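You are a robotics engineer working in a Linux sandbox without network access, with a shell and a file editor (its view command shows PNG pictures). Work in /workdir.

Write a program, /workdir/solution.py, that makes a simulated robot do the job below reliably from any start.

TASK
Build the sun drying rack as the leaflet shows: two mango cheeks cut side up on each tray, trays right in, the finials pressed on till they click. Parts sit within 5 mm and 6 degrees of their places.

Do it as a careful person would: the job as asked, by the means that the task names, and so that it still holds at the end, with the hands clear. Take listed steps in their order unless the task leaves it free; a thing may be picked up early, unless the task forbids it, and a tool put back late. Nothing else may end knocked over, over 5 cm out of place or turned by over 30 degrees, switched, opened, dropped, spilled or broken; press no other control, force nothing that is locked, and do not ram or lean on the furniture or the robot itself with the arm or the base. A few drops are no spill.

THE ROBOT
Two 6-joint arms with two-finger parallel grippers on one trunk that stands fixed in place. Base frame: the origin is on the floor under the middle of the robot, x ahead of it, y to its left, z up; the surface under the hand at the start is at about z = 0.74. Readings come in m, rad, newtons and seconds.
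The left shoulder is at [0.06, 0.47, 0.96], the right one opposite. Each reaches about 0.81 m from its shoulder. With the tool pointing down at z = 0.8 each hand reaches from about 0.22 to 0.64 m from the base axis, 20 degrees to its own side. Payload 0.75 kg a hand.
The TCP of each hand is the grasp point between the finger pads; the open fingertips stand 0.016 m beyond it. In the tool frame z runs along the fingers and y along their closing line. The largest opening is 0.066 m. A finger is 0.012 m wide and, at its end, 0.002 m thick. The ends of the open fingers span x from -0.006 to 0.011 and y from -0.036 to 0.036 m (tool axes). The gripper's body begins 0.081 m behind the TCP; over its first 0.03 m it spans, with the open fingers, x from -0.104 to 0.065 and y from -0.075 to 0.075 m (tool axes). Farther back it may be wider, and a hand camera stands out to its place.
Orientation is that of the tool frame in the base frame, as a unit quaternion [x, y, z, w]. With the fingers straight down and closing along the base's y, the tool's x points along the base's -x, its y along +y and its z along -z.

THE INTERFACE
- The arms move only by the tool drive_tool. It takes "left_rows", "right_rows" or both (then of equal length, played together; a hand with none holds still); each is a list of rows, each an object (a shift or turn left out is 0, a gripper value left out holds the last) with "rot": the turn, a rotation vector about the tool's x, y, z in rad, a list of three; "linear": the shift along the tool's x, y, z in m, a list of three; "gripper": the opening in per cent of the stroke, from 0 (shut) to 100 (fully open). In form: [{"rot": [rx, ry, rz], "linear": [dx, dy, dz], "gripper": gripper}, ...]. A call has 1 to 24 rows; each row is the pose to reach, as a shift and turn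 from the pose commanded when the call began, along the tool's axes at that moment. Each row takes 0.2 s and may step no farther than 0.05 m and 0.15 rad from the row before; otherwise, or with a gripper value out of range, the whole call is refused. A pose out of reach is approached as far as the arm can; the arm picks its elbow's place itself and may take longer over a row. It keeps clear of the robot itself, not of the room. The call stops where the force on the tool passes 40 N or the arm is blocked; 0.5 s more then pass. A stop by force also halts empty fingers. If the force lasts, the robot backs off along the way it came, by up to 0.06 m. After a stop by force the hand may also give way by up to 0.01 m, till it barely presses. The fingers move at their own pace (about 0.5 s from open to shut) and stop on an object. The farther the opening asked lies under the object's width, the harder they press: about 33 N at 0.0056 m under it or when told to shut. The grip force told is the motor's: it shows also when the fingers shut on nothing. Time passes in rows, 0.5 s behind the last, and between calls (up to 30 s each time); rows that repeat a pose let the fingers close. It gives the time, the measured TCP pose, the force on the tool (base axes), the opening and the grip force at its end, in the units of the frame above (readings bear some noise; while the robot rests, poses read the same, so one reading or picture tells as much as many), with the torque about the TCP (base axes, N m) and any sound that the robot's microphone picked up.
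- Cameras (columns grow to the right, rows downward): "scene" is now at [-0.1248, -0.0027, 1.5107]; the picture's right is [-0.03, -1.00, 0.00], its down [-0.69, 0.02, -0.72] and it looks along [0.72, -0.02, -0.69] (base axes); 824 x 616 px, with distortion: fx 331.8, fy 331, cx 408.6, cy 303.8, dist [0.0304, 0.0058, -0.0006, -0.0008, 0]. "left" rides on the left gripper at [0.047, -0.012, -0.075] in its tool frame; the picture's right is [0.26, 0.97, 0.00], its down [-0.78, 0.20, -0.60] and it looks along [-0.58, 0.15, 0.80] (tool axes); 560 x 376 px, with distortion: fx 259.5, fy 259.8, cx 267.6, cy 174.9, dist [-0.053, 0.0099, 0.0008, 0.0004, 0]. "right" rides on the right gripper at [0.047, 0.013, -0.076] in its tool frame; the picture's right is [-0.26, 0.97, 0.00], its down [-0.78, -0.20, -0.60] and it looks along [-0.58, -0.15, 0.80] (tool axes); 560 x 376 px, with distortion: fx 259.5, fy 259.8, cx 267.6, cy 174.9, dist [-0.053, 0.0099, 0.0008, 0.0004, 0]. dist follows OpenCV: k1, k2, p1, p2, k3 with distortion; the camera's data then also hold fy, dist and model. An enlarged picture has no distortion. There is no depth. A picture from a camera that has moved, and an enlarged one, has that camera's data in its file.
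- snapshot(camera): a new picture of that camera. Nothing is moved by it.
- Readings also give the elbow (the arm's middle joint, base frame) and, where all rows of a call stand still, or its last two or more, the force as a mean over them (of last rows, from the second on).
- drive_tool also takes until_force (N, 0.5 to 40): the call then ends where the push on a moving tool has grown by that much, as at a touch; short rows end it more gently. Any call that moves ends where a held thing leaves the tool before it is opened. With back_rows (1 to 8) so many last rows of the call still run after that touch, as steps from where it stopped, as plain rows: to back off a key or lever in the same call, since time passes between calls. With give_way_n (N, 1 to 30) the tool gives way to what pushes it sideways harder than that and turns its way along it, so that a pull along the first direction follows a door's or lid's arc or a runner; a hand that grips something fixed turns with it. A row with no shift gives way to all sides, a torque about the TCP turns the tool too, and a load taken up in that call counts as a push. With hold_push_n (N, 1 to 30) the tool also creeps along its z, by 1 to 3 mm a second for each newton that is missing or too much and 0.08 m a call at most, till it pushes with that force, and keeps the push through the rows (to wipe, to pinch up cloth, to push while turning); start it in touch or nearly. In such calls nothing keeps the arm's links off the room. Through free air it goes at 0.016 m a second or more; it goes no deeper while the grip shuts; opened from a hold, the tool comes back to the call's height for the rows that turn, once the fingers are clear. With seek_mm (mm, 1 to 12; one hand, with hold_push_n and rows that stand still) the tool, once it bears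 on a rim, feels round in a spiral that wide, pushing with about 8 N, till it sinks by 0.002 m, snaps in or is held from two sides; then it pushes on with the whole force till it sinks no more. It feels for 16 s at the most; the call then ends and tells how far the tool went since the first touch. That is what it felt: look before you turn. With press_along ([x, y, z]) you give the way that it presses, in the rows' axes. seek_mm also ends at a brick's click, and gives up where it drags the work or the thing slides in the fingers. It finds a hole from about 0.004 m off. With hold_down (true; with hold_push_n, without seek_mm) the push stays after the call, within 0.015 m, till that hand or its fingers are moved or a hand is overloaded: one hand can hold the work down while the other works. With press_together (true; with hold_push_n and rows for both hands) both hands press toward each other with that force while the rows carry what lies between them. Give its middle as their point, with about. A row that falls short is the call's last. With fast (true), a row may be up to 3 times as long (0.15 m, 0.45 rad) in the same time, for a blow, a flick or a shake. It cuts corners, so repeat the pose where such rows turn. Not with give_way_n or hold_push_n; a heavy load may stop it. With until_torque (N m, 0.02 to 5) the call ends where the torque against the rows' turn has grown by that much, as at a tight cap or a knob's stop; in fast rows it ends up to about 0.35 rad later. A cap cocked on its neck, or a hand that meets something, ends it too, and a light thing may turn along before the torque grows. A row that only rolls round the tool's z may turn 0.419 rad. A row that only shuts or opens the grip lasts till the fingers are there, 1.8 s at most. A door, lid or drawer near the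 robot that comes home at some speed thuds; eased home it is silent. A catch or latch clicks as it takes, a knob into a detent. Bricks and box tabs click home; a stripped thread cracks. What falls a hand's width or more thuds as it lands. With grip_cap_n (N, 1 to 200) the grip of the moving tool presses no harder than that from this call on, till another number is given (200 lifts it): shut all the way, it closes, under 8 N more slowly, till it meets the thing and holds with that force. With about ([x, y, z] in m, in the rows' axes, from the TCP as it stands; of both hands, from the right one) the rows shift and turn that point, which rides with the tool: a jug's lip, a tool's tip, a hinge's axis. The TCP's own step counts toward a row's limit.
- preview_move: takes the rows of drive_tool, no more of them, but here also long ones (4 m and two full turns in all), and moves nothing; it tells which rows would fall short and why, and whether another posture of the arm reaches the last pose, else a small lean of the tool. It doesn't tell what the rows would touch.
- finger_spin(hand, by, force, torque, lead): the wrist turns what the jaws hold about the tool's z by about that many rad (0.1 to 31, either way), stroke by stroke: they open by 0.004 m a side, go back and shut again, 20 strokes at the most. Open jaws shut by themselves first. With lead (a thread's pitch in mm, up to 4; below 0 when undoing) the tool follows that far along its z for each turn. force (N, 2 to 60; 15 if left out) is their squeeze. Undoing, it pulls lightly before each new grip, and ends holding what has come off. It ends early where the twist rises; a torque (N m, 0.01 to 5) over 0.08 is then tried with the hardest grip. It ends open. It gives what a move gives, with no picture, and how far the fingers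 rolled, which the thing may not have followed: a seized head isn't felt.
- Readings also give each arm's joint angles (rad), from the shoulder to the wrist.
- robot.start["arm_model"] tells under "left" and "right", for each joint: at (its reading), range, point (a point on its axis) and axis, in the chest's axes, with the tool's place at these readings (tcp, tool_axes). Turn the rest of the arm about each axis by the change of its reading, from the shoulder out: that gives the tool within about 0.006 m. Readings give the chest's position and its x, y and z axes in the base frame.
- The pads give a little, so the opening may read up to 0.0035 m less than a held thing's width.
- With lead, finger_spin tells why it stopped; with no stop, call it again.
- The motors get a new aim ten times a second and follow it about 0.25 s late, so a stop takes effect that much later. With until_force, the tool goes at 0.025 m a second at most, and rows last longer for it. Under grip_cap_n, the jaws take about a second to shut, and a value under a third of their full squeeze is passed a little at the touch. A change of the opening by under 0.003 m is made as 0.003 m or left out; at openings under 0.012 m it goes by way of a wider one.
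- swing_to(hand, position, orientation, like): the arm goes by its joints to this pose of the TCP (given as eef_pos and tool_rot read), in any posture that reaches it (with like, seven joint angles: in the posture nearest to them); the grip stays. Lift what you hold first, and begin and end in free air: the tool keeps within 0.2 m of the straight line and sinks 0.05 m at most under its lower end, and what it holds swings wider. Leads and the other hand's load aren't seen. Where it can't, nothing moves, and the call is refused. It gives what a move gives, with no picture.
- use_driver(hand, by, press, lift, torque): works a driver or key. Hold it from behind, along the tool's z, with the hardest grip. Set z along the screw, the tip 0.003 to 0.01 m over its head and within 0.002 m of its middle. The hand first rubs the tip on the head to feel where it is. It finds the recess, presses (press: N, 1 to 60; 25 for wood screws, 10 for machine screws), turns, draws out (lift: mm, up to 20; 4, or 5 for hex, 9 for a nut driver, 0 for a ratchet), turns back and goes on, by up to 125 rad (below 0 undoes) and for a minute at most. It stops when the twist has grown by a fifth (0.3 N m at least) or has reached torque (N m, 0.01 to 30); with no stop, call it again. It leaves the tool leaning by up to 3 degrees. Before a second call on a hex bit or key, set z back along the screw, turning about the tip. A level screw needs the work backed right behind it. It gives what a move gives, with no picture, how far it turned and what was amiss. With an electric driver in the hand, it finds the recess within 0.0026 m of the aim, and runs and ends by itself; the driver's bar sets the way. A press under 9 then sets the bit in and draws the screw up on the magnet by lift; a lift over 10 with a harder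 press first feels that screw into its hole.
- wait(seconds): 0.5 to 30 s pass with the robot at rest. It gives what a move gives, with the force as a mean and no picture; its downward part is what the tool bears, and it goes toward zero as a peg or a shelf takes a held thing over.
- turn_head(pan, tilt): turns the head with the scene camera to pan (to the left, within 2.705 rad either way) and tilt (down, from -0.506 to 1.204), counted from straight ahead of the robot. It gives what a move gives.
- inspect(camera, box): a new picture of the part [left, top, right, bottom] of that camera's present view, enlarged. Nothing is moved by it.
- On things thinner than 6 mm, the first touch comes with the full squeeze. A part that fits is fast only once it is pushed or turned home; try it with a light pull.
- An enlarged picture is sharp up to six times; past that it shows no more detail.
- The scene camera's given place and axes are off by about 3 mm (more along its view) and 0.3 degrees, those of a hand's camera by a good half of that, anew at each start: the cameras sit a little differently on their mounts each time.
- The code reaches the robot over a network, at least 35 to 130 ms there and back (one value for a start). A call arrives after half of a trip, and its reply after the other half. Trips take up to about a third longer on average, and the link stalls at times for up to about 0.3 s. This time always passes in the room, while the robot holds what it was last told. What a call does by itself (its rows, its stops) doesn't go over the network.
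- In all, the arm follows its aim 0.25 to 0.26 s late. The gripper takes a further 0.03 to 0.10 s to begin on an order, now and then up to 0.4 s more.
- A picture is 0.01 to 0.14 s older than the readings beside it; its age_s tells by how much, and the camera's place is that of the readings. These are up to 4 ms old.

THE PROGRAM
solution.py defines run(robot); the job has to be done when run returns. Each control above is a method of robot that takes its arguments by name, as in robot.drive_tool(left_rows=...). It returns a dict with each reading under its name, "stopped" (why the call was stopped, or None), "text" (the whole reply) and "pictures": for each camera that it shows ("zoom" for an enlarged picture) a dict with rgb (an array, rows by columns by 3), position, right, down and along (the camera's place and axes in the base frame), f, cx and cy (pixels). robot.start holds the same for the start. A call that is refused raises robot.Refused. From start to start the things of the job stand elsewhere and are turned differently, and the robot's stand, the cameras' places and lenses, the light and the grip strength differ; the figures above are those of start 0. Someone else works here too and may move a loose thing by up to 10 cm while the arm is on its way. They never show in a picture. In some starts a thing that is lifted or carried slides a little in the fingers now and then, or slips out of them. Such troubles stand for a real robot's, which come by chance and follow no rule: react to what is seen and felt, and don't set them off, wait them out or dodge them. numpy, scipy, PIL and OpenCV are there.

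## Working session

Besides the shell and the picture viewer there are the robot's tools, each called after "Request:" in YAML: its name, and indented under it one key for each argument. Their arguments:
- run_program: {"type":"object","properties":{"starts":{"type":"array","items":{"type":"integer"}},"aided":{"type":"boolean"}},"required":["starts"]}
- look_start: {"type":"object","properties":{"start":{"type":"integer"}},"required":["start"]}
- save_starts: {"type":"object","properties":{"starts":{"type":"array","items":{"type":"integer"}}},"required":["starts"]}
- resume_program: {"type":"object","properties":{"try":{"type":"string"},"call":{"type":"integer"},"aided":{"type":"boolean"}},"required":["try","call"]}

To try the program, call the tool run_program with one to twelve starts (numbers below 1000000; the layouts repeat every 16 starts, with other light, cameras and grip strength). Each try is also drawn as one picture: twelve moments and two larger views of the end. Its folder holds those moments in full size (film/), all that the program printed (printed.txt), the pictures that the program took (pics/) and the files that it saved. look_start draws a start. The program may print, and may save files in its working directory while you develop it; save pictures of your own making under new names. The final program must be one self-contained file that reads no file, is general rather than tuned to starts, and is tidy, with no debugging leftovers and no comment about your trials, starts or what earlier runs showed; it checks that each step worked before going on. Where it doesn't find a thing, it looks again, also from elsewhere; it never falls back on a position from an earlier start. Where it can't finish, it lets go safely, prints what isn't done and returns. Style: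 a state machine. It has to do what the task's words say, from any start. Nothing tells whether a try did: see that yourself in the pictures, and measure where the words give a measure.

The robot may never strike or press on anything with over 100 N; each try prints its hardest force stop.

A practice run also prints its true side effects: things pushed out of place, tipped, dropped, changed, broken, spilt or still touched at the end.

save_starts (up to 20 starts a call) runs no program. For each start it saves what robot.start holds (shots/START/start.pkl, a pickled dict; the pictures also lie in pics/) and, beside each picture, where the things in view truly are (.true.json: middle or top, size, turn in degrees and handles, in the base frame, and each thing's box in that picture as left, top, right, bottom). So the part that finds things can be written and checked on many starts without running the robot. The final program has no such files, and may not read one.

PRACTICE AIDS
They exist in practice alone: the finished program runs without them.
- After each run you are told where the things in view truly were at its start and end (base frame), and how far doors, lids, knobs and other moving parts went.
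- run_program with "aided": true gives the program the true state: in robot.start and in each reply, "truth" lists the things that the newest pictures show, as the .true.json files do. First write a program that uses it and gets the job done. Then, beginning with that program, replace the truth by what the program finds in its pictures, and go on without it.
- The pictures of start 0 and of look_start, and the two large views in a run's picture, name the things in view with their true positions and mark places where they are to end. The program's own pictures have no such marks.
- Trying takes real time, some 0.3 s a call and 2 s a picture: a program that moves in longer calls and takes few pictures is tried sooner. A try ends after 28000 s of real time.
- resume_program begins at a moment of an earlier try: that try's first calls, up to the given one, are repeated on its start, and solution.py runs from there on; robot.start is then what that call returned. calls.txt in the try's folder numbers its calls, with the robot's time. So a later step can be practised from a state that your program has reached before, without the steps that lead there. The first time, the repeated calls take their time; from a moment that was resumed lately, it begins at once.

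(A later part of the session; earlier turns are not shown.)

```bash
cd /workdir && cat src/g_build.py src/h_job.py src/z_dev.py src/x10.py src/x5.py
```

```text
# ---------------------------------------------------------------- the leaflet's steps

# Places in the base's frame, and the cheeks' places in a tray's frame.
LADDER_PLACES = [planar(0, 0.065, 0.010), planar(0, -0.065, 0.010, np.pi)]
TRAY_PLACES = [shift(-0.017, 0, 0.038 + 0.046 * level) for level in range(3)]
ROOF_PLACE = shift(z=0.174)
FINIAL_PLACES = [shift(x, y, 0.184) for x in (0.046, -0.046) for y in (-0.065, 0.065)]
LOADING_PLACE = shift(x=-0.167)
CHEEK_PLACES = [shift(0.0165, y, 0.004) for y in (0.027, -0.027)]
BASE_TOP, PIN_TOP = 0.023, 0.195
TRAY_END = 0.0695 * EX
# The spread of each kind's pose in its place.
PLAY = {"ladder": np.array([0.0015, 0.0015, 0.003, 0.015, 0.015, 0.01]),
        "tray": np.array([0.004, 0.001, 0.0005, 0.003, 0.003, 0.01]),
        "roof": np.array([0.0015, 0.0015, 0.003, 0.015, 0.015, 0.01]),
        "finial": np.array([0.001, 0.001, 0.003, 0.01, 0.01, 0])}
PRESS_FORCES = (13, 19, 25, 30)


class Builder(Hands):
    """The single steps of the assembly."""

    def __init__(self, robot):
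        super().__init__(robot)
        self.clicked, self.presses = set(), Counter()

    def find(self, kind, T, *limits):
        """The part of this kind that lies at T, or None."""
        return next((part for part in self.all(kind) if part.is_at(T, *limits)), None)

    def nearest(self, kind, T):
        if not self.loose(kind):
            raise Trouble(f"a {kind} lies where it can't be taken from")
        return min(self.loose(kind), key=lambda part: norm(part.at - T[:3, 3]))

    def hover(self, arm, place, offset, distance, *lines):
        """Brings the held part near its place, and the other camera to sight lines (heading, elevation) on it.

        Returns the points that are worth watching."""
        self.carry(arm, self.base.T @ offset @ place)
        points = np.r_[corners(arm.held), corners(arm.held, self.base.T @ place)]
        self.watch(arm, points, [(SIDE[arm.hand] * heading, elevation, distance) for heading, elevation in lines])
        return points

    def enter(self, arm, onto, place, mates, points):
        """Lowers the held part past the place where its mates (pegs or holes) meet those of the part onto.

        Where it comes to rest on their chamfers, it is eased towards their middle."""
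        middle = shift(*np.mean(mates, 0))
        for _ in range(3):
            self.align(arm, onto, shift(z=0.004) @ place, points, 0.0013, middle, height=0.45)
            self.move_held(arm, onto.T @ shift(z=-0.008) @ place, 0.02, free=False)
            for depth in (0.009, 0.010, 0.011, None):
                self.watch(arm, points)
                log("  entered", mm(inv(onto.T @ place) @ arm.held.T), arm.reply[arm.hand + "_wrist_force"])
                off = apply(inv(onto.T) @ arm.held.T, mates) - apply(place, mates)
                if off[:, 2].max() < -0.0035 and norm(off[:, :2], axis=1).max() < 0.003:
                    return
                if not depth or norm(off[:, :2], axis=1).max() > 0.004:
                    break
                arm.nudge(onto.T @ shift(*-0.7 * off.mean(0)[:2], -depth) @ place @ inv(arm.grip), free=False)
            self.lift(arm, 0.016)
        raise Trouble(f"the {arm.held.kind} does not go into its place")

    def leave_at(self, arm, place, points):
        """Lets the held part go, and looks with both cameras whether it is in its place."""
        part = arm.held
        self.release(arm, self.base.T @ place, 0.012)
        count, share = self.locate([self.picture(self.other(arm), points), self.picture(arm)], {part: PLAY[part.kind]})
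        log("  confirm", self.robot.n, part.kind, count, round(share, 2), mm(inv(self.base.T @ place) @ part.T))
        if share < 0.4 or not part.is_at(self.base.T @ place):
            raise Trouble(f"the {part.kind} is not in its place")

    def point_at(self, part, touches, offset, choice=0):
        """Brings the shut fingers of one hand near the part, for one of the touches. Returns the arm and the touch."""
        plans = self.options(part, part.T, touches)
        if not plans:
            raise Trouble(f"the {part.kind} is out of the fingertips' reach")
        _, arm, touch, _, _ = plans[choice % len(plans)]
        self.make_way(arm, part.T @ touch.T)
        self.travel(arm, part.T @ offset @ touch.T, 0)
        self.recheck(part, self.picture(arm), 0.25)
        return arm, touch

    # -- ladders

    def fetch_ladder(self, ladder, goal):
        """Lifts a ladder. One that has to turn round is stood on the mat half way, between the loosened fingers."""
        plan = self.plan(ladder, goal, GRASPS["pin"] + GRASPS["rung"])
        if plan:
            self.pick(plan.arm, ladder, plan.grasp)
            self.lift(plan.arm, 0.028)
            return plan.arm

        def swings(first, second):
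            same = first.arm is second.arm and first.grasp.T[:3, 1] @ second.grasp.T[:3, 1] > 0.9
            return same and first.arm.line(second.there @ first.grasp.T, second.there @ second.grasp.T)

        first, second = self.stopover(ladder, goal, GRASPS["rung"], swings)
        arm = first.arm
        log("turn via", mm(inv(self.base.T) @ first.there), mm(first.grasp.T), mm(second.grasp.T))
        self.pick(arm, ladder, first.grasp)
        self.lift(arm, 0.028)
        self.lower(arm, first.there)
        arm.load = {}
        arm.set_fingers(arm.width + 0.005)
        ladder.T = planar(*ladder.at[:2], MAT_Z, yaw_of(ladder.T))
        arm.slide(ladder.T @ second.grasp.T, 0.07)
        arm.settle(ladder.T @ second.grasp.T, 0.002)
        self.close_on(arm, ladder, second.grasp)
        self.lift(arm, 0.028)
        return arm

    def stand_ladder(self, place):
        goal = self.base.T @ place
        arm = self.holder() or self.fetch_ladder(self.find("ladder", goal, 0.04, 30) or self.nearest("ladder", goal), goal)
        lines = ((15, 20), (70, 20)) if place[1, 3] * SIDE[arm.hand] < 0 else ((0, 30), (32, 18))
        points = self.hover(arm, place, shift(z=0.024), 0.28, *lines)
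        self.enter(arm, self.base, shift(z=BASE_TOP - place[2, 3]) @ place, [-0.046 * EX, 0.046 * EX], points)
        self.move_held(arm, self.base.T @ shift(z=-0.001) @ place, 0.02, free=False)
        self.leave_at(arm, place, points)

    # -- trays and cheeks

    def in_the_way(self):
        """The small parts that lie on the loading place."""
        area = Part("tray", self.base.T @ LOADING_PLACE)
        found = []
        for part in self.loose("cheek") + self.loose("finial"):
            balls = placed(inv(area.T) @ part.T, part.shape.balls) * [1, 1, 0, 0]
            if area.shape.distance(balls[:, :3], balls[:, 3], 1) < 0.010:
                found.append(part)
        return found, area

    def tray_on(self, place):
        """The tray whose far end lies on these ledges, however far in, or None."""
        offsets = ((tray, apply(inv(self.base.T @ place) @ tray.T, TRAY_END) - 0.02 * EX) for tray in self.all("tray"))
        return next((tray for tray, offset in offsets if np.all(np.abs(offset) < (0.065, 0.025, 0.02))), None)

    def bring_tray(self, tray):
        place = self.base.T @ LOADING_PLACE
        self.set_down(self.fetch(tray, place), place)

    def slide_in(self, tray, place):
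        """Takes the tray by its knob and slides it along the ledges till its front bar meets the posts."""
        if not self.plan(tray, self.base.T @ place):
            self.bring_tray(tray)
        arm = self.fetch(tray, self.base.T @ place)
        points = self.hover(arm, place, shift(-0.127, 0, 0.003), 0.26, (40, 40), (80, 15))
        self.align(arm, self.base, place @ shift(-0.115, 0, 0.003), points, 0.0016, shift(x=0.065))
        for x, z in ((-0.075, 0.003), (-0.012, 0.002), (0, 0.0005), (0.0005, 0)):
            self.move_held(arm, self.base.T @ place @ shift(x, 0, z), 0.04, free=False)
            self.watch(arm, points)
            depth = apply(inv(self.base.T @ place), tray.at)[0]
            log("  in", x, mm(inv(self.base.T @ place) @ tray.T), arm.reply[arm.hand + "_wrist_force"])
            if depth < x - 0.008:
                raise Trouble("the tray sticks")
            if depth > -0.0015:
                break
        self.leave_at(arm, place, points)

    def push_in(self, tray, place):
        """Pushes on the knob of a tray that stands out a little, with the tip of the shut fingers."""
        arm, touch = self.point_at(tray, GRASPS["tray front"], shift(x=-0.018))
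        arm.settle(tray.T @ shift(x=-0.008) @ touch.T, 0.0015)
        for beyond in (0.0005, 0.002, 0.004):
            arm.slide(self.base.T @ place @ shift(x=beyond) @ touch.T, 0.02, free=False)
            reached = apply(inv(self.base.T @ place) @ arm.tool() @ inv(touch.T), 0 * EX)[0]
            log("  pushed", beyond, reached)
            if reached > -0.001:
                break
        arm.slide(self.base.T @ place @ shift(x=-0.02) @ touch.T, 0.04, free=False)
        self.shift_with_riders(tray, self.base.T @ place)
        self.check_rack()
        if not tray.is_at(self.base.T @ place):
            raise Trouble("the tray does not go right in")

    def draw_out(self, tray):
        """Draws the tray out of the rack and sets it on the loading place."""
        place = self.base.T @ LOADING_PLACE
        plan = self.plan(tray, place)
        if not plan:
            raise Trouble("the tray's knob is out of reach")
        self.check_bare(self.other(plan.arm), tray, place)
        self.pick(plan.arm, tray, plan.grasp)
        tray.origins = [place]
        level = planar(*apply(tray.T, TRAY_END), yaw_of(tray.T)) @ shift(*-TRAY_END)
        self.move_held(plan.arm, level @ shift(-0.004, 0, 0.003), 0.03, free=False)
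        self.withdraw(plan.arm)
        self.put_down(plan.arm, place)

    def withdraw(self, arm):
        """Takes the hand clear: with a tray that is between the ladders to the front, else upwards."""
        x, y, z = apply(inv(self.base.T), (arm.held or self.base).at)
        if arm.held in self.all("tray") and x > -0.135 and abs(y) < 0.02 and z > BASE_TOP:
            self.move_held(arm, self.base.T @ shift(-0.177, 0, z + 0.001), 0.05, free=False)
        else:
            self.back_off(arm, (0.03, 0), (0.02, 0.015), (0.01, 0.025), free=False)

    def lay_cheek(self, tray, place, cheek):
        self.put_down(self.fetch(cheek, tray.T @ place), tray.T @ place, tray)

    # -- roof and finials

    def ladder_at(self, side):
        """The ladder on the left (side > 0) or on the right, and the base's frame counted from it."""
        place = LADDER_PLACES[int(side < 0)]
        return self.find("ladder", self.base.T @ place), inv(place)

    def lay_roof(self):
        """The ladders may lean, so the roof is tipped and threaded onto the pins of one, then of the other."""
        arm = self.fetch(self.all("roof")[0], self.base.T @ ROOF_PLACE)
        first = SIDE[arm.hand]
        points = self.hover(arm, ROOF_PLACE, shift(z=0.036), 0.25, (65, 30))
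        for side in (first, -first):
            ladder, frame = self.ladder_at(side)
            tipped = shift(0, 0.065 * side, PIN_TOP) @ pose(rx(rad(5) * -first)) @ shift(y=-0.065 * side)
            self.enter(arm, ladder, frame @ tipped, [(x, 0.065 * side, 0) for x in (-0.046, 0.046)], points)
        self.move_held(arm, self.base.T @ shift(z=0.008) @ ROOF_PLACE, 0.02, free=False)
        self.move_held(arm, self.base.T @ ROOF_PLACE, 0.02, free=False)
        self.leave_at(arm, ROOF_PLACE, points)

    def finial_on(self, place):
        return self.find("finial", self.base.T @ shift(z=0.003) @ place, 0.008, 25)

    def set_finial(self, pin):
        """Sets a finial on the pin, where it rests just short of its seat."""
        place = FINIAL_PLACES[pin]
        side = np.sign(place[1, 3])
        spare = [part for part in self.all("finial") if part not in map(self.finial_on, FINIAL_PLACES)]
        finial = max(spare, key=lambda part: part.at[2] + 0.1 * side * part.at[1])
        arm = self.fetch(finial, self.base.T @ place)
        points = self.hover(arm, place, shift(z=0.023), 0.20, (75, 20))
        ladder, frame = self.ladder_at(side)
        self.enter(arm, ladder, frame @ shift(z=PIN_TOP - place[2, 3]) @ place, [0 * EZ], points)
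        self.clicked = self.clicked | {pin} if arm.snapped else self.clicked - {pin}
        self.leave_at(arm, place, points)

    def press_finial(self, pin):
        """Presses on the middle of the finial's top with the tip of the shut fingers, harder and harder till it clicks."""
        place = FINIAL_PLACES[pin]
        finial, (ladder, frame) = self.finial_on(place), self.ladder_at(place[1, 3])
        finial.T = ladder.T @ frame @ place @ shift(z=0.0013)
        self.presses[pin] += 1
        arm, grasp = self.point_at(finial, GRASPS["finial top"], shift(z=0.018), 2 * (self.presses[pin] - 1))
        T, arm.sound = finial.T @ grasp.T, ""
        log("press", arm.hand, mm(inv(self.base.T) @ T))
        with suppress(Trouble):
            for force in PRESS_FORCES:
                for _ in range(3):
                    if not arm.sound and arm.miss(T) > 0.0022:
                        arm.slide(shift(z=0.006) @ T, 0.04)
                        arm.settle(shift(z=0.006) @ T, 0.0012)
                        arm.slide(T, 0.02, free=False)
                        log("  touch", mm(inv(T) @ arm.tool()))
                if not arm.sound:
                    arm.press(finial.at, force)
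                    log("  pressed", force, arm.snapped, mm(inv(T) @ arm.tool()), arm.reply[arm.hand + "_wrist_force"])
        if not arm.snapped:
            raise Trouble("the finial did not click")
        self.clicked.add(pin)
        self.back_off(arm, (0.02, 0.005), (0.012, 0.02))

    def check_rack(self):
        """Looks at the rack from both sides and measures anew how it stands and how far in its trays are."""
        points = np.r_[corners(self.base), corners(self.base, shift(z=0.18) @ self.base.T)]
        views = []
        for arm in (self.left, self.right):
            with suppress(Trouble):
                self.rest(self.other(arm))
                views += self.views_of(arm, points, [(-SIDE[arm.hand] * heading, 28, 0.36) for heading in (15, 55)])
        if not views:
            raise Trouble("the rack can't be looked at")
        self.locate(views, {self.base: AT_REST})
        parts = self.racked("ladder", "tray", "roof", "finial")
        shares = fit(views, self.parts, {part: PLAY[part.kind] for part in parts}, (0.0003, 0.001), borne=self.borne)
        log("  rack", self.robot.n, mm(inv(self.all("mat")[0].T) @ self.base.T), [(p.kind, shares[p][0], round(float(shares[p][1]), 2), mm(inv(self.base.T) @ p.T)) for p in parts])
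        gone = [part for part in parts if shares[part][0] > 25 and shares[part][1] < 0.3]
        if gone:
            raise Trouble(f"a {gone[0].kind} is no longer in the rack", *gone, *(r for part in gone for r in self.riders(part)))


# ---------------------------------------------------------------- the state machine

MOST_STEPS, MOST_TROUBLES_IN_A_ROW, MOST_PRESSES = 130, 7, 5


class Job(Builder):
    """Each state is a method that does and checks one step; the next one follows from what the cameras last showed."""

    def __init__(self, robot):
        super().__init__(robot)
        self.trouble, self.lost = None, []
        self.fitted = set()
        self.rack_in_doubt, self.rack_checked = False, False

    def next_state(self):
        """The method to run and its arguments, or None when the rack is finished."""
        if self.trouble:
            return self.recover,
        if not self.base:
            return self.survey,
        if self.rack_in_doubt:
            return self.check_rack,
        if self.holder() and self.holder().held.kind != "ladder":
            return self.put_back, self.holder()
        if self.missing():
            return self.search,
        for place in LADDER_PLACES:
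            if not self.find("ladder", self.base.T @ place):
                return self.stand_ladder, place
        for level, place in enumerate(TRAY_PLACES):
            if not self.tray_done(place):
                return self.tray_state(level, place)
        if not self.find("roof", self.base.T @ ROOF_PLACE):
            return self.lay_roof,
        for pin, place in enumerate(FINIAL_PLACES):
            if not self.finial_on(place):
                return self.set_finial, pin
            if pin not in self.clicked and self.presses[pin] < MOST_PRESSES:
                return self.press_finial, pin
        return None if self.rack_checked else (self.check_rack,)

    def tray_state(self, level, place):
        """A tray is fitted first, then drawn out to where the fingers have room for its cheeks, and slid in again."""
        (blocking, area), tray = self.in_the_way(), self.tray_on(place)
        if tray and tray.is_at(self.base.T @ place, 0.03) and not self.empty_places(tray):
            return self.push_in, tray, place
        if blocking:
            return self.move_aside, blocking, [area]
        if tray:
            self.fitted.add(level)
            return self.draw_out, tray
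        tray = self.nearest("tray", area.T)
        if level not in self.fitted or not self.empty_places(tray):
            return self.slide_in, tray, place
        if not tray.is_at(area.T, 0.012, 8):
            return self.bring_tray, tray
        astray = [cheek for cheek in self.riders(tray) if not any(cheek.is_at(T) for T in tray.T @ CHEEK_PLACES)]
        empty = self.empty_places(tray)
        if len(astray) > 1 or astray and not empty:
            return self.move_aside, astray, [area]
        cheek = astray[0] if astray else self.nearest("cheek", tray.T @ empty[0])
        return self.lay_cheek, tray, min(empty, key=lambda place: norm(apply(tray.T, place[:3, 3]) - cheek.at)), cheek

    def empty_places(self, tray):
        return [place for place in CHEEK_PLACES if not self.find("cheek", tray.T @ place)]

    def tray_done(self, place):
        tray = self.find("tray", self.base.T @ place)
        return tray and not self.empty_places(tray)

    def search(self):
        lost, self.lost = self.lost, []
        self.look_again(lost)
        if self.missing():
            raise Trouble(f"a {self.missing()[0]} was not found")

    def recover(self):
        """Takes the hands clear of what they may touch, and forgets the parts that are lost."""
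        for arm in (self.left, self.right):
            if self.base and np.all(np.abs(apply(inv(self.base.T), arm.tool()[:3, 3])) < (0.13, 0.12, 0.25)):
                self.rack_in_doubt = True
            if arm.held or self.gap(arm.balls()) < 0.02:
                with suppress(Trouble):
                    self.withdraw(arm)
        self.lost += self.trouble.lost
        self.parts = [part for part in self.parts if part not in self.lost]

    def undone(self):
        if not self.base:
            return ["the whole rack"]
        steps = [("a ladder", self.find("ladder", self.base.T @ place)) for place in LADDER_PLACES]
        steps += [(f"tray {level + 1} with its cheeks", self.tray_done(place)) for level, place in enumerate(TRAY_PLACES)]
        steps += [("the roof", self.find("roof", self.base.T @ ROOF_PLACE))]
        steps += [("a finial", self.finial_on(place) and pin in self.clicked) for pin, place in enumerate(FINIAL_PLACES)]
        return [name for name, done in steps if not done]

    def finish(self):
        """Lets go of whatever is still held, takes the hands away and says what is not done."""
        for arm in 2 * (self.left, self.right):
            with suppress(Trouble):
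                if arm.held:
                    self.put_back(arm)
                self.rest(arm)
        print("Not done: " + ", ".join(self.undone()) if self.undone() else "The rack is built.")

    def run(self):
        troubles = 0
        for _ in range(MOST_STEPS):
            action = None
            try:
                action, *arguments = self.next_state() or (None,)
                if not action or troubles > MOST_TROUBLES_IN_A_ROW and action != self.recover:
                    break
                checkpoint(self, action.__name__)
                action(*arguments)
                self.trouble = None
                troubles *= action in (self.recover, self.search, self.check_rack, self.put_back)
            except Trouble as trouble:
                log("TROUBLE", self.robot.n, trouble)
                self.trouble, troubles = trouble, troubles + 1
            self.rack_checked = action == self.check_rack
            self.rack_in_doubt &= not self.rack_checked
        self.finish()
# ---- development only
import pickle, time, zlib, base64, io, traceback
LOG, VIEWS, T0 = open("log.txt", "w"), [], time.time()
np.set_printoptions(precision=3, suppress=True, linewidth=200)
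def log(*a):
    print(*a, file=LOG, flush=True)
def mm(T):
    v = untwist(T); return f"[{' '.join(f'{x*1e3:.1f}' for x in v[:3])} | {' '.join(f'{x:.1f}' for x in np.degrees(v[3:]))}]"
class Tap:
    def __init__(s, robot, first=0):
        s.robot, s.start, s.n, s.calls, s.Refused = robot, robot.start, first, [], robot.Refused
    def __getattr__(s, name):
        def call(**kw):
            r = getattr(s.robot, name)(**kw); s.n += 1
            s.calls.append((s.n, name, kw, {k: v for k, v in r.items() if k != "pictures"}))
            extra = [x for x in r["text"].split("\n") if not x.startswith(("left_", "right_", "chest", "head", "t:")) and "joints allow" not in x and "stops so far" not in x]
            if extra and name == "drive_tool": log("   #", s.n, r.get("t"), extra)
            return r
        return call
_picture = World.picture
def picture(self, arm, around=None):
    v = _picture(self, arm, around)
    v.entry = dict(n=self.robot.n, hand=arm.hand, q=v.q, T=v.T, model=v.T, white=v.white, scene=None, cover=zlib.compress(v.covered.tobytes()),
                   lens=dict(f=v.focal[0], fy=v.focal[1], cx=v.centre[0] + .5, cy=v.centre[1] + .5, dist=v.distortion))
    VIEWS.append(v.entry); return v
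World.picture = picture
_fit = fit
def fit(views, scene, free, *a, **k):
    r = _fit(views, scene, free, *a, **k)
    for v in views: v.entry.update(scene=[(p.kind, p.T.copy()) for p in scene], T=v.T, white=v.white)
    return r
def dump(tap):
    pickle.dump((VIEWS, tap.calls), open("log.pkl", "wb"))

def checkpoint(w, name):
    robots = [(o, o.robot) for o in (w, w.left, w.right)]
    tap = w.robot
    for o, _ in robots: o.robot = None
    class P(pickle.Pickler):
        def persistent_id(s, o):
            if isinstance(o, Shape): return ("shape", [k for k in SHAPES if SHAPES[k] is o][0])
            if isinstance(o, type) and o.__name__ in globals() and globals()[o.__name__] is o: return ("class", o.__name__)
    b = io.BytesIO(); P(b).dump(w)
    for o, r in robots: o.robot = r
    import resource; log("   rss", resource.getrusage(resource.RUSAGE_SELF).ru_maxrss // 1024) if name == "check_rack" else 0
    open(f"ck_{tap.n:04d}_{name}.pkl", "wb").write(b.getvalue()); log("== checkpoint", tap.n, name, "t", max(w.right.reply["t"], w.left.reply["t"]), round(time.time() - T0))
def restore(robot, data, n):
    class U(pickle.Unpickler):
        def persistent_load(s, k): return SHAPES[k[1]] if k[0] == "shape" else globals()[k[1]]
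    w = U(io.BytesIO(zlib.decompress(base64.b64decode(data)))).load(); tap = Tap(robot, n)
    for o in (w, w.left, w.right): o.robot = tap
    return w
RESUME = None
# ---- fault injection: the fingers let go by chance early in a carry
CHANCE = dict(cheek=0.25, finial=0.3, tray=0.15, roof=0.4, ladder=0.0)
_close, _command = Hands.close_on, Arm.command
def close_on(self, arm, part, grasp):
    _close(self, arm, part, grasp)
    arm.fuse = RNG.uniform(0.02, 0.14) if RNG.random() < CHANCE[part.kind] else None
def command(self, aims, opening=None, **options):
    if self.held and getattr(self, "fuse", None):
        last = self.aim
        for k, aim in enumerate(aims):
            self.fuse -= norm(aim[:3, 3] - last[:3, 3]); last = aim
            if self.fuse <= 0:
                self.fuse = None
                if k: _command(self, aims[:k])
                fallen, self.load = list(self.load), {}
                log("INJECT", self.robot.n, fallen[0].kind, len(fallen), mm(fallen[0].T))
                _command(self, aims[k:k + 2], self.width + 0.007)
                _command(self, [self.aim], 0.0)
                raise Trouble(f"the {fallen[0].kind} slipped (injected)", *fallen)
    return _command(self, aims, opening, **options)
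Hands.close_on, Arm.command = close_on, command
MOST_STEPS = 200
def run(robot):
    global RNG
    RNG = np.random.default_rng(int(robot.start["pictures"]["left"]["rgb"].sum()))
    w = Job(Tap(robot)); tap = w.robot
    try:
        w.run()
    except Exception as e:
        print("ended by", repr(e)); log(traceback.format_exc())
    dump(tap)
def run(robot):
    w = restore(robot, *RESUME) if RESUME else Job(Tap(robot)); tap = w.robot
    for k, v in dict(rounds=1, presses=Counter(), trouble=None, lost=[], clicked=set(), rack_in_doubt=False, rack_checked=False).items(): vars(w).setdefault(k, v)
    for a in (w.left, w.right): vars(a).setdefault("sound", ""); vars(a).setdefault("origins", []); vars(a).setdefault("grasp", GRASPS["finial"][0])
    try:
        w.run()
    except Exception as e:
        print("ended by", repr(e)); log(traceback.format_exc())
    dump(tap)
```

View /workdir/pics/a.png

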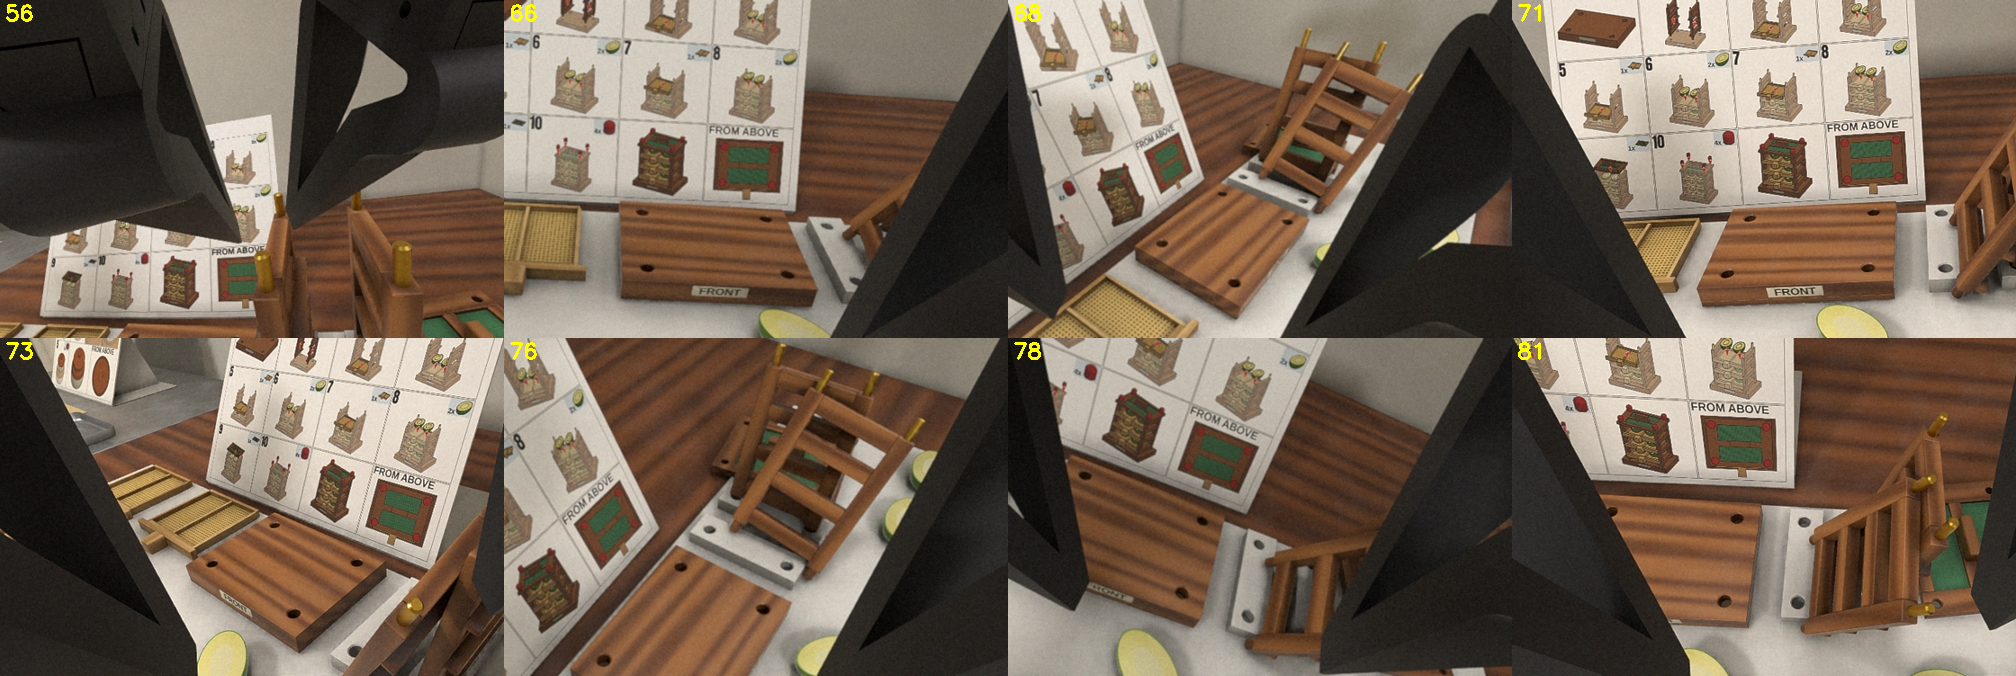

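```bash
cd /workdir && cat dv.py t24.py t29.py fake.py t21.py ed.py; ls runs | tail -30
```

```text
import pickle,json,sys,time,glob
for f in ('a_geom','b_parts','c_vision','d_arm','e_world','f_skills','g_build','h_job'): exec(open(f'/workdir/src/{f}.py').read())
np.set_printoptions(precision=3,suppress=True,linewidth=170)
log=print; checkpoint=lambda *a:None
def mm(T):
    v=untwist(T); return np.r_[v[:3]*1e3,np.degrees(v[3:])].round(1)
def campose(p):
    U,_,V=np.linalg.svd(np.c_[p['right'],p['down'],p['along']]); return pose(U@V,p['position'])
def overlay(v,scene,k=2,rot=True,used=None):
    im=cv2.resize(v.rgb,None,fx=k,fy=k,interpolation=cv2.INTER_CUBIC)
    e=Edges(v,used or scene,scene,2)
    hit=(e.merit*(np.abs(e.offsets)<1)).max(1)
    for (a,b),h,c in zip((e.uv+.5)*k-.5,hit,e.crease): cv2.circle(im,(int(a*16),int(b*16)),14,(80,120,255) if c else (0,255,255) if h>.15 else (255,0,255),-1,cv2.LINE_AA,4)
    return np.ascontiguousarray(np.rot90(im,2)) if rot else im
def sheet(ims,cols,path='/workdir/pics/a.png'):
    h=max(i.shape[0] for i in ims); w=max(i.shape[1] for i in ims); S=np.zeros((h*-(-len(ims)//cols),w*cols,3),np.uint8)
    for k,i in enumerate(ims): S[k//cols*h:,k%cols*w:][:i.shape[0],:i.shape[1]]=i
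    cv2.imwrite(path,S[...,::-1])
def true_scene(st):
    th=json.load(open(f'/workdir/shots/{st%16}/pics/000_scene.true.json'))['things']
    a=sorted([t['centre'] for t in th if t['name']=='ladder side'],key=lambda c:-c[1])[0]
    b=(a[0]-.005,a[1]+.140); sc=[Part('base',planar(*b,MAT_Z)),Part('mat',planar(*b,MAT_Z))]
    for y in(.005,-.060): sc+=[Part('ladder',planar(a[0],a[1]+y,.75)),Part('holder',planar(a[0],a[1]+y,MAT_Z))]
    for t in th:
        n=t['name'].split()[-1]
        if n!='side': sc.append(Part(n,planar(*t['centre'][:2],MAT_Z,rad(t['yaw']+90))))
    return sc

import zlib,os
def load_run(d):
    V,C=pickle.load(open(f'/workdir/runs/{d}/log.pkl','rb'))
    F=sorted((f for f in glob.glob(f'/workdir/runs/{d}/pics/*.png') if '/000_' not in f),key=lambda f:int(f.split('/')[-1].split('_')[0]))
    for e,f in zip(V[::-1],F[::-1]): e['file']=f
    return V,C
def load_view(d,e):
    f=e['file']
    v=View(dict(rgb=cv2.imread(f)[...,::-1].copy(),**e['lens']),e['T'],e['white']); v.q=e['q']; v.n=e['n']; v.hand=e['hand']; v.model=e['model']
    v.covered=np.frombuffer(zlib.decompress(e['cover']),np.uint8).reshape(v.covered.shape).copy()
    v.scene=[Part(k,T) for k,T in e['scene'] or []]; return v

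def show(d,ns,k=1.5,cols=2,bare=False):
    V,C=load_run(d); ims=[]
    for e in V:
        if e['n'] in ns:
            v=load_view(d,e); im=overlay(v,v.scene,k) if v.scene and not bare else np.ascontiguousarray(np.rot90(cv2.resize(v.rgb,None,fx=k,fy=k,interpolation=cv2.INTER_CUBIC),2))
            cv2.putText(im,str(e['n']),(5,20),0,.7,(255,255,0),2); ims.append(im)
    sheet(ims,cols)

def edgefit(d,kind,ns=None,reach=3):
    "mean displacement (mm) of each straight edge of a kind over a run's views"
    V,C=load_run(d); rows={}
    for e in V:
        if not e['scene'] or (ns and e['n'] not in ns): continue
        v=load_view(d,e)
        for p in v.scene:
            if p.kind!=kind: continue
            E=Edges(v,[p],v.scene,reach)
            if not len(E.uv): continue
            L=apply(inv(p.T),E.points); sl=E.slope@p.T[:3,:3]
            idx=norm(L[:,None]-p.shape.points[None],axis=2).argmin(1)
            for i,s,o,m in zip(idx,sl,E.offsets[:,0],E.merit[:,0]):
                t=p.shape.tangent[i]; ax=np.abs(t).argmax()
                if abs(t[ax])<.999 or m<.08: continue
                P=(p.shape.points[i]+p.shape.rounding[i]*(p.shape.face1[i]+p.shape.face2[i]))*1000; P[ax]=np.nan
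                rows.setdefault(str(P.round(1)),[]).append(np.r_[s/1000,o])
    for k,r in sorted(rows.items()):
        r=np.array(r)
        if len(r)<25: continue
        w=np.ones(len(r))
        for _ in range(6):
            H=r[:,:3].T@(r[:,:3]*w[:,None])+np.eye(3)*.5; x=np.linalg.solve(H,r[:,:3].T@(r[:,3]*w)); res=r[:,3]-r[:,:3]@x; w=1/(1+(res/.5)**2)
        print(k,len(r),x.round(1),'+-',np.sqrt(np.diag(np.linalg.inv(H))).round(1),'res',np.median(np.abs(res)).round(2))
from dv import *
def trace(d,a,b):
    V,C=load_run(d); last={}
    for n,name,kw,r in C:
        if name=='drive_tool':
            h='left' if 'left_rows' in kw else 'right'; rows=kw[h+'_rows']; T=tool_in(r,h)
            if a<=n<=b and h in last:
                cmd=last[h][:3,:3]@np.array(rows[-1]['linear'])*1e3
                print(n,h,len(rows),'cmd',cmd.round(1),'got',((T[:3,3]-last[h][:3,3])*1e3).round(1),'z',round(T[2,3]*1e3,1),'F',r[h+'_wrist_force'],'open',r[h+'_opening'],r.get('heard') or '')
            last[h]=T
        elif a<=n<=b: print(n,name,kw.get('camera'))
if __name__=='__main__': trace(sys.argv[1],int(sys.argv[2]),int(sys.argv[3]))
from dv import *
import dv
# offline re-find on the pictures of a run: t29.py run first last kind [index]
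d,a,b,kind=sys.argv[1],int(sys.argv[2]),int(sys.argv[3]),sys.argv[4]
V,C=load_run(d); views=[load_view(d,e) for e in V if a<=e['n']<=b]; entries=[e for e in V if a<=e['n']<=b]
for v,e in zip(views,entries): v.entry=e
w=World.__new__(World); w.parts=[p for p in views[0].scene][:-1]; w.base=w.all('base')[0]
print(len(views),w.missing()); t=time.time()
n=len(w.parts); w.find_loose(views,FALLEN); print(time.time()-t,w.missing())
sheet([overlay(v,w.parts,1.5) for v in views[:4]],2)
from dv import *
import collections,traceback,dv
def quiet(*keep): dv.log=lambda *a:print("  ",*a) if a[0].startswith(keep) else None
class Fake:
    Refused=KeyError
    def __init__(s,st):
        s.start=pickle.load(open(f'/workdir/shots/{st%16}/start.pkl','rb')); s.T={h:tool_in(s.start,h) for h in SIDE}; s.o={h:.066 for h in SIDE}; s.width=0; s.n=0; s.rows=0; s.pics=0
    def reply(s):
        r=dict(stopped=None,text='',t=0,heard='snap' if getattr(s,'last',0)==10 else '')
        for h in SIDE:
            lo=JOINT_LOW.copy(); JOINT_LOW[2]=.2; q=inverse(h,s.T[h]); JOINT_LOW[:]=lo; m=-SIDE[h]
            r[h+'_joint angles']=[m*q[0],q[1],0,q[2],m*q[3],q[4],m*q[5]]; r[h+'_eef_pos']=s.T[h][:3,3]; r[h+'_tool_rot']=Rotation.from_matrix(s.T[h][:3,:3]).as_quat()
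            r[h+'_opening']=s.o[h]; r[h+'_gripper_force']=0; r[h+'_wrist_force']=[0,0,0]
        return r
    def drive_tool(s,**k):
        s.n+=1
        for h in SIDE:
            rows=k.get(h+'_rows')
            if rows:
                s.rows+=len(rows); s.last=len(rows); s.T[h]=s.T[h]@twist(rows[-1]['linear']+rows[-1]['rot'])
                g=rows[0].get('gripper')
                if g is not None: s.o[h]=g*STROKE/100 if g>0 else s.width
        return s.reply()
USUAL_LAG[:]=0
Arm.expected_lag=lambda s,q:0*q
def world(st):
    r=Fake(st); w=Job(r); w.parts=true_scene(st); w.base=w.parts[0]
    for a in(w.left,w.right): a.white=np.zeros(3); w.travel(a,w.rest_pose(a))
    def picture(arm,around=None): r.pics+=1; return None
    w.check_rack=w.__class__.check_rack=lambda *a:None; del w.check_rack; w.picture=picture; w.locate=lambda views,free=None:(100,.8); w.check_bare=lambda eye,part,T:bare(w,eye,part,T)
    old=w.close_on
    def close_on(arm,part,grasp): r.width=grasp.width-.001; old(arm,part,grasp)
    w.close_on=close_on
    return w
def gdesc(g):
    z=g.T[:3,2]; return 'az%d lean%d x%s'%(round(np.degrees(np.arctan2(z[1],z[0]))),round(np.degrees(np.arccos(-z[2]))),g.T[:3,0].round(1))
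def bare(w,eye,part,T):
    try: w.views_from_home(eye,corners(part,T))
    except Trouble as e: dv.log('bare',e)
def from_ck(path):
    import io
    class U(pickle.Unpickler):
        def persistent_load(s,k): return SHAPES[k[1]] if k[0]=='shape' else globals()[k[1]]
    w=U(open(path,'rb')).load(); r=Fake(0)
    for o in (w,w.left,w.right): o.robot=r
    for a in (w.left,w.right): r.T[a.hand]=a.aim=forward(a.hand,a.q); a.goal=a.q; r.o[a.hand]=a.opening
    w.__class__.check_rack=lambda *a:None; w.picture=lambda *a:None; w.locate=lambda views,free=None:(100,.8); w.check_bare=lambda eye,part,T:bare(w,eye,part,T)
    old=w.close_on
    def close_on(arm,part,grasp): r.width=grasp.width-.001; old(arm,part,grasp)
    w.close_on=close_on
    return w
def topview(w,path='/workdir/pics/a.png',extra=()):
    im=np.full((620,1100,3),255,np.uint8); P=lambda p:np.c_[550-p[:,1]*1000,780-p[:,0]*1000].astype(int)
    for p in list(w.parts)+list(extra):
        for u in P(apply(p.T,p.shape.points)): cv2.circle(im,tuple(map(int,u)),1,(0,0,0) if p in w.parts else (0,0,255),-1)
    cv2.imwrite(path,im)
exec(open('fake.py').read())
quiet('TROUBLE','  way')
for st in map(int,sys.argv[1:]):
    w=world(st); t=time.time(); out=[]
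    oc,orl=w.close_on,w.release
    def close_on(arm,part,grasp): out.append(f' {part.kind[0]}{arm.hand[0].upper()}{arm.q[2]:.2f}'); oc(arm,part,grasp)
    def release(arm,T,*a): out.append(f'>{arm.q[2]:.2f}'); orl(arm,T,*a)
    w.close_on,w.release=close_on,release
    try: w.run()
    except Trouble as e: print(e)
    print(st,w.robot.n,round(time.time()-t),''.join(out))
def sub(f,a,b):
    f='/workdir/src/'+f.replace('.py','')+'.py'; s=open(f).read(); assert s.count(a)==1,(f,s.count(a),a); open(f,'w').write(s.replace(a,b))
def cut(f,a,z,b):
    "replace from marker a up to (not including) marker z"
    f='/workdir/src/'+f.replace('.py','')+'.py'; s=open(f).read(); assert s.count(a)==1,(f,s.count(a),a); i=s.index(a); j=s.index(z,i+1) if z else len(s); open(f,'w').write(s[:i]+b+s[j:])
028_start21
028_start22
028_start23
028_start24
028_start25
028_start27
028_start28
028_start29
028_start30
029_start17
030_start32
030_start33
030_start34
030_start35
030_start36
030_start37
030_start38
030_start39
030_start40
030_start41
030_start42
030_start43
031_start48
031_start49
031_start51
031_start53
031_start54
031_start58
031_start60
031_start61
```

```bash
cd /workdir && grep -n -E "TROUBLE|INJECT|checkpoint|  way|#" runs/031_start60/log.txt | sed -n 14,50p | cut -c1-330; python3 t24.py 031_start60 296 310
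```

```text
122:INJECT 237 cheek 1 [418.7 -155.0 774.3 | -0.4 0.3 29.2]
123:TROUBLE 239 the cheek slipped (injected)
124:== checkpoint 239 recover t 403.2 475
125:== checkpoint 241 search t 409.4 479
127:== checkpoint 251 lay_cheek t 430.4 491
139:== checkpoint 266 slide_in t 454.8 512
155:== checkpoint 298 slide_in t 495.0 551
158:   # 302 504.1 ["left hand out of reach, approached as far as the arm can: row 1 (row 1: the arm would meet the robot's body; short by 0.012 m and 0.035 rad)"]
159:TROUBLE 302 the left arm was stopped: out of reach
160:== checkpoint 302 recover t 504.1 556
162:== checkpoint 303 check_rack t 506.5 557
165:== checkpoint 314 slide_in t 531.6 574
166:   # 316 541.7 ["left hand out of reach, approached as far as the arm can: row 7 (row 7: the arm would meet the robot's body; short by 0.006 m and 0.052 rad)"]
167:TROUBLE 316 the left arm was stopped: out of reach
168:== checkpoint 316 recover t 541.7 579
169:== checkpoint 317 slide_in t 544.1 581
170:   # 318 545.5 ["left hand out of reach, approached as far as the arm can: row 3 (row 3: the arm would meet the robot's body; short by 0.006 m and 0.017 rad)"]
171:TROUBLE 318 the left arm was stopped: out of reach
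172:== checkpoint 318 recover t 545.5 582
173:== checkpoint 319 slide_in t 547.9 583
174:   # 320 551.4 ["left hand out of reach, approached as far as the arm can: row 13 (row 13: the arm would meet the robot's body; short by 0.003 m and 0.0 rad)"]
175:TROUBLE 320 the left arm was stopped: out of reach
176:== checkpoint 320 recover t 551.4 585
177:== checkpoint 321 slide_in t 553.6 587
178:   # 322 557.0 ["left hand out of reach, approached as far as the arm can: row 13 (row 13: the arm would meet the robot's body; short by 0.003 m and 0.0 rad)"]
179:TROUBLE 322 the left arm was stopped: out of reach
180:== checkpoint 322 recover t 557.0 589
181:== checkpoint 323 slide_in t 559.5 590
182:   # 324 563.0 ["left hand out of reach, approached as far as the arm can: row 14 (row 14: the arm would meet the robot's body; short by 0.014 m and 0.035 rad)"]
183:TROUBLE 324 the left arm was stopped: out of reach
184:== checkpoint 324 recover t 563.0 593
185:== checkpoint 325 slide_in t 565.5 594
186:   # 326 568.8 ["left hand out of reach, approached as far as the arm can: row 13 (row 13: the arm would meet the robot's body; short by 0.004 m and 0.017 rad)"]
187:TROUBLE 326 the left arm was stopped: out of reach
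188:== checkpoint 326 recover t 568.8 596
189:== checkpoint 327 slide_in t 571.2 597
190:   # 328 574.7 ["left hand out of reach, approached as far as the arm can: row 13 (row 13: the arm would meet the robot's body; short by 0.005 m and 0.017 rad)"]
296 right 6 cmd [-9.4  2.8 61.2] got [-9.   0.6 38.9] z 847.0 F [11.5, 15.0, -3.0] open 0.031 
297 inspect left
298 snapshot right
299 left 24 cmd [-147.1  212.9  -30.7] got [-143.9  214.2  -37.2] z 806.9 F [5.4, -4.0, -4.8] open 0.0338 
300 left 7 cmd [-29.5 -35.4  -6.4] got [-28.9 -35.6  -5.6] z 801.3 F [4.7, -3.3, -5.9] open 0.0338 
301 snapshot left
302 left 5 cmd [ -0.7   3.1 -25.5] got [-1.1 -1.   0.3] z 801.6 F [4.3, -3.5, -2.6] open 0.0338 
303 left 9 cmd [ 6.6 -5.8 37.8] got [ 3.4 -2.7 33.6] z 835.2 F [2.3, -0.8, -4.2] open 0.0338 
304 right 18 cmd [-154.  -346.4  161.5] got [-152.7 -346.9  169. ] z 1016.0 F [7.7, 3.8, 2.4] open 0.031 
305 left 24 cmd [ -47.8 -179.2  161.9] got [ -47.  -177.1  158.9] z 994.1 F [2.1, 0.1, -5.5] open 0.0659 
306 left 10 cmd [-114.   -45.1   50.4] got [-113.6  -45.4   49.6] z 1043.7 F [0.5, -1.1, -4.6] open 0.0659 
307 inspect left
308 left 14 cmd [315.9 130.4 -94.2] got [309.7 129.8 -87.2] z 956.5 F [-9.2, 4.2, -0.8] open 0.0659 
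309 inspect left
310 left 9 cmd [-136.8  130.3   72.5] got [-131.7  127.9   66.6] z 1023.1 F [7.0, -3.2, 1.7] open 0.0659 
```

```bash
cd /workdir && grep -n -E "TROUBLE|INJECT|checkpoint|  way|#" runs/031_start53/log.txt | tail -42 | head -24 | cut -c1-260; grep -h -B1 -A3 "left the tool" runs/0*/log.txt | grep -E "#|TROUBLE" | cut -c1-300
```

```text
302:== checkpoint 573 recover t 888.5 939
303:== checkpoint 574 search t 890.1 940
305:== checkpoint 584 slide_in t 909.6 952
321:== checkpoint 614 draw_out t 950.5 1001
331:== checkpoint 635 lay_cheek t 979.5 1026
342:== checkpoint 652 lay_cheek t 1008.5 1053
354:== checkpoint 668 slide_in t 1034.7 1079
373:== checkpoint 702 lay_roof t 1077.6 1136
404:== checkpoint 754 set_finial t 1153.3 1228
420:== checkpoint 779 press_finial t 1181.7 1259
425:   # 787 1190.7 ['heard: snap']
427:== checkpoint 788 set_finial t 1192.1 1273
455:== checkpoint 836 press_finial t 1257.3 1343
462:   # 849 1272.0 ['heard: snap']
464:== checkpoint 850 set_finial t 1273.6 1364
469:INJECT 858 finial 1 [502.4 57.9 813.8 | -0.5 -0.0 1.7]
470:TROUBLE 860 the finial slipped (injected)
471:== checkpoint 860 recover t 1293.9 1378
472:== checkpoint 862 search t 1301.4 1385
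484:== checkpoint 872 set_finial t 1320.5 1397
528:TROUBLE 928 the right arm can't reach
529:== checkpoint 928 recover t 1374.0 1478
531:== checkpoint 929 check_rack t 1377.9 1481
533:== checkpoint 934 put_back t 1386.8 1489
   # 492 696.5 ['stopped in row 5 (right hand): the held thing left the tool; the commanded pose is now the measured one']
TROUBLE 492 the right arm was stopped: stopped in row 5 (right hand): the held thing left the tool; the commanded pose is now the measured one
   # 492 696.1 ['stopped in row 5 (right hand): the held thing left the tool; the commanded pose is now the measured one']
TROUBLE 492 the tray slipped out of the fingers
   # 492 696.3 ['stopped in row 5 (right hand): the held thing left the tool; the commanded pose is now the measured one']
TROUBLE 492 the tray slipped out of the fingers
   # 632 900.1 ['stopped in row 6 (right hand): the held thing left the tool; the commanded pose is now the measured one']
TROUBLE 632 the roof slipped out of the fingers
   # 822 1045.2 ['heard: pop, thud, thud, thud, thud', 'stops so far: 1, the hardest at 40 N', 'stopped in row 15 (right hand): the held thing left the tool; the commanded pose is now the measured one']
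TROUBLE 822 the finial slipped out of the fingers
   # 823 1046.8 ['stops so far: 1, the hardest at 40 N']
   # 112 180.4 ['stopped in row 5 (right hand): the held thing left the tool; the commanded pose is now the measured one']
TROUBLE 112 the ladder slipped out of the fingers
   # 194 284.7 ['stopped in row 13 (right hand): the held thing left the tool; the commanded pose is now the measured one']
TROUBLE 194 the tray slipped out of the fingers
   # 396 659.9 ['stopped in row 7 (left hand): the held thing left the tool; the commanded pose is now the measured one']
TROUBLE 396 the tray slipped out of the fingers
   # 705 1127.0 ['stopped in row 2 (right hand): the held thing left the tool; the commanded pose is now the measured one']
TROUBLE 705 the roof slipped out of the fingers
   # 62 134.2 ['stopped in row 4 (right hand): the held thing left the tool; the commanded pose is now the measured one']
TROUBLE 62 the ladder slipped out of the fingers
   # 573 888.5 ['stopped in row 5 (right hand): the held thing left the tool; the commanded pose is now the measured one']
TROUBLE 573 the tray slipped out of the fingers
   # 341 549.0 ['stopped in row 1 (right hand): the held thing left the tool; the commanded pose is now the measured one']
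TROUBLE 341 the tray slipped out of the fingers
   # 60 128.5 ['stopped in row 5 (right hand): the held thing left the tool; the commanded pose is now the measured one']
TROUBLE 60 the ladder slipped out of the fingers
```

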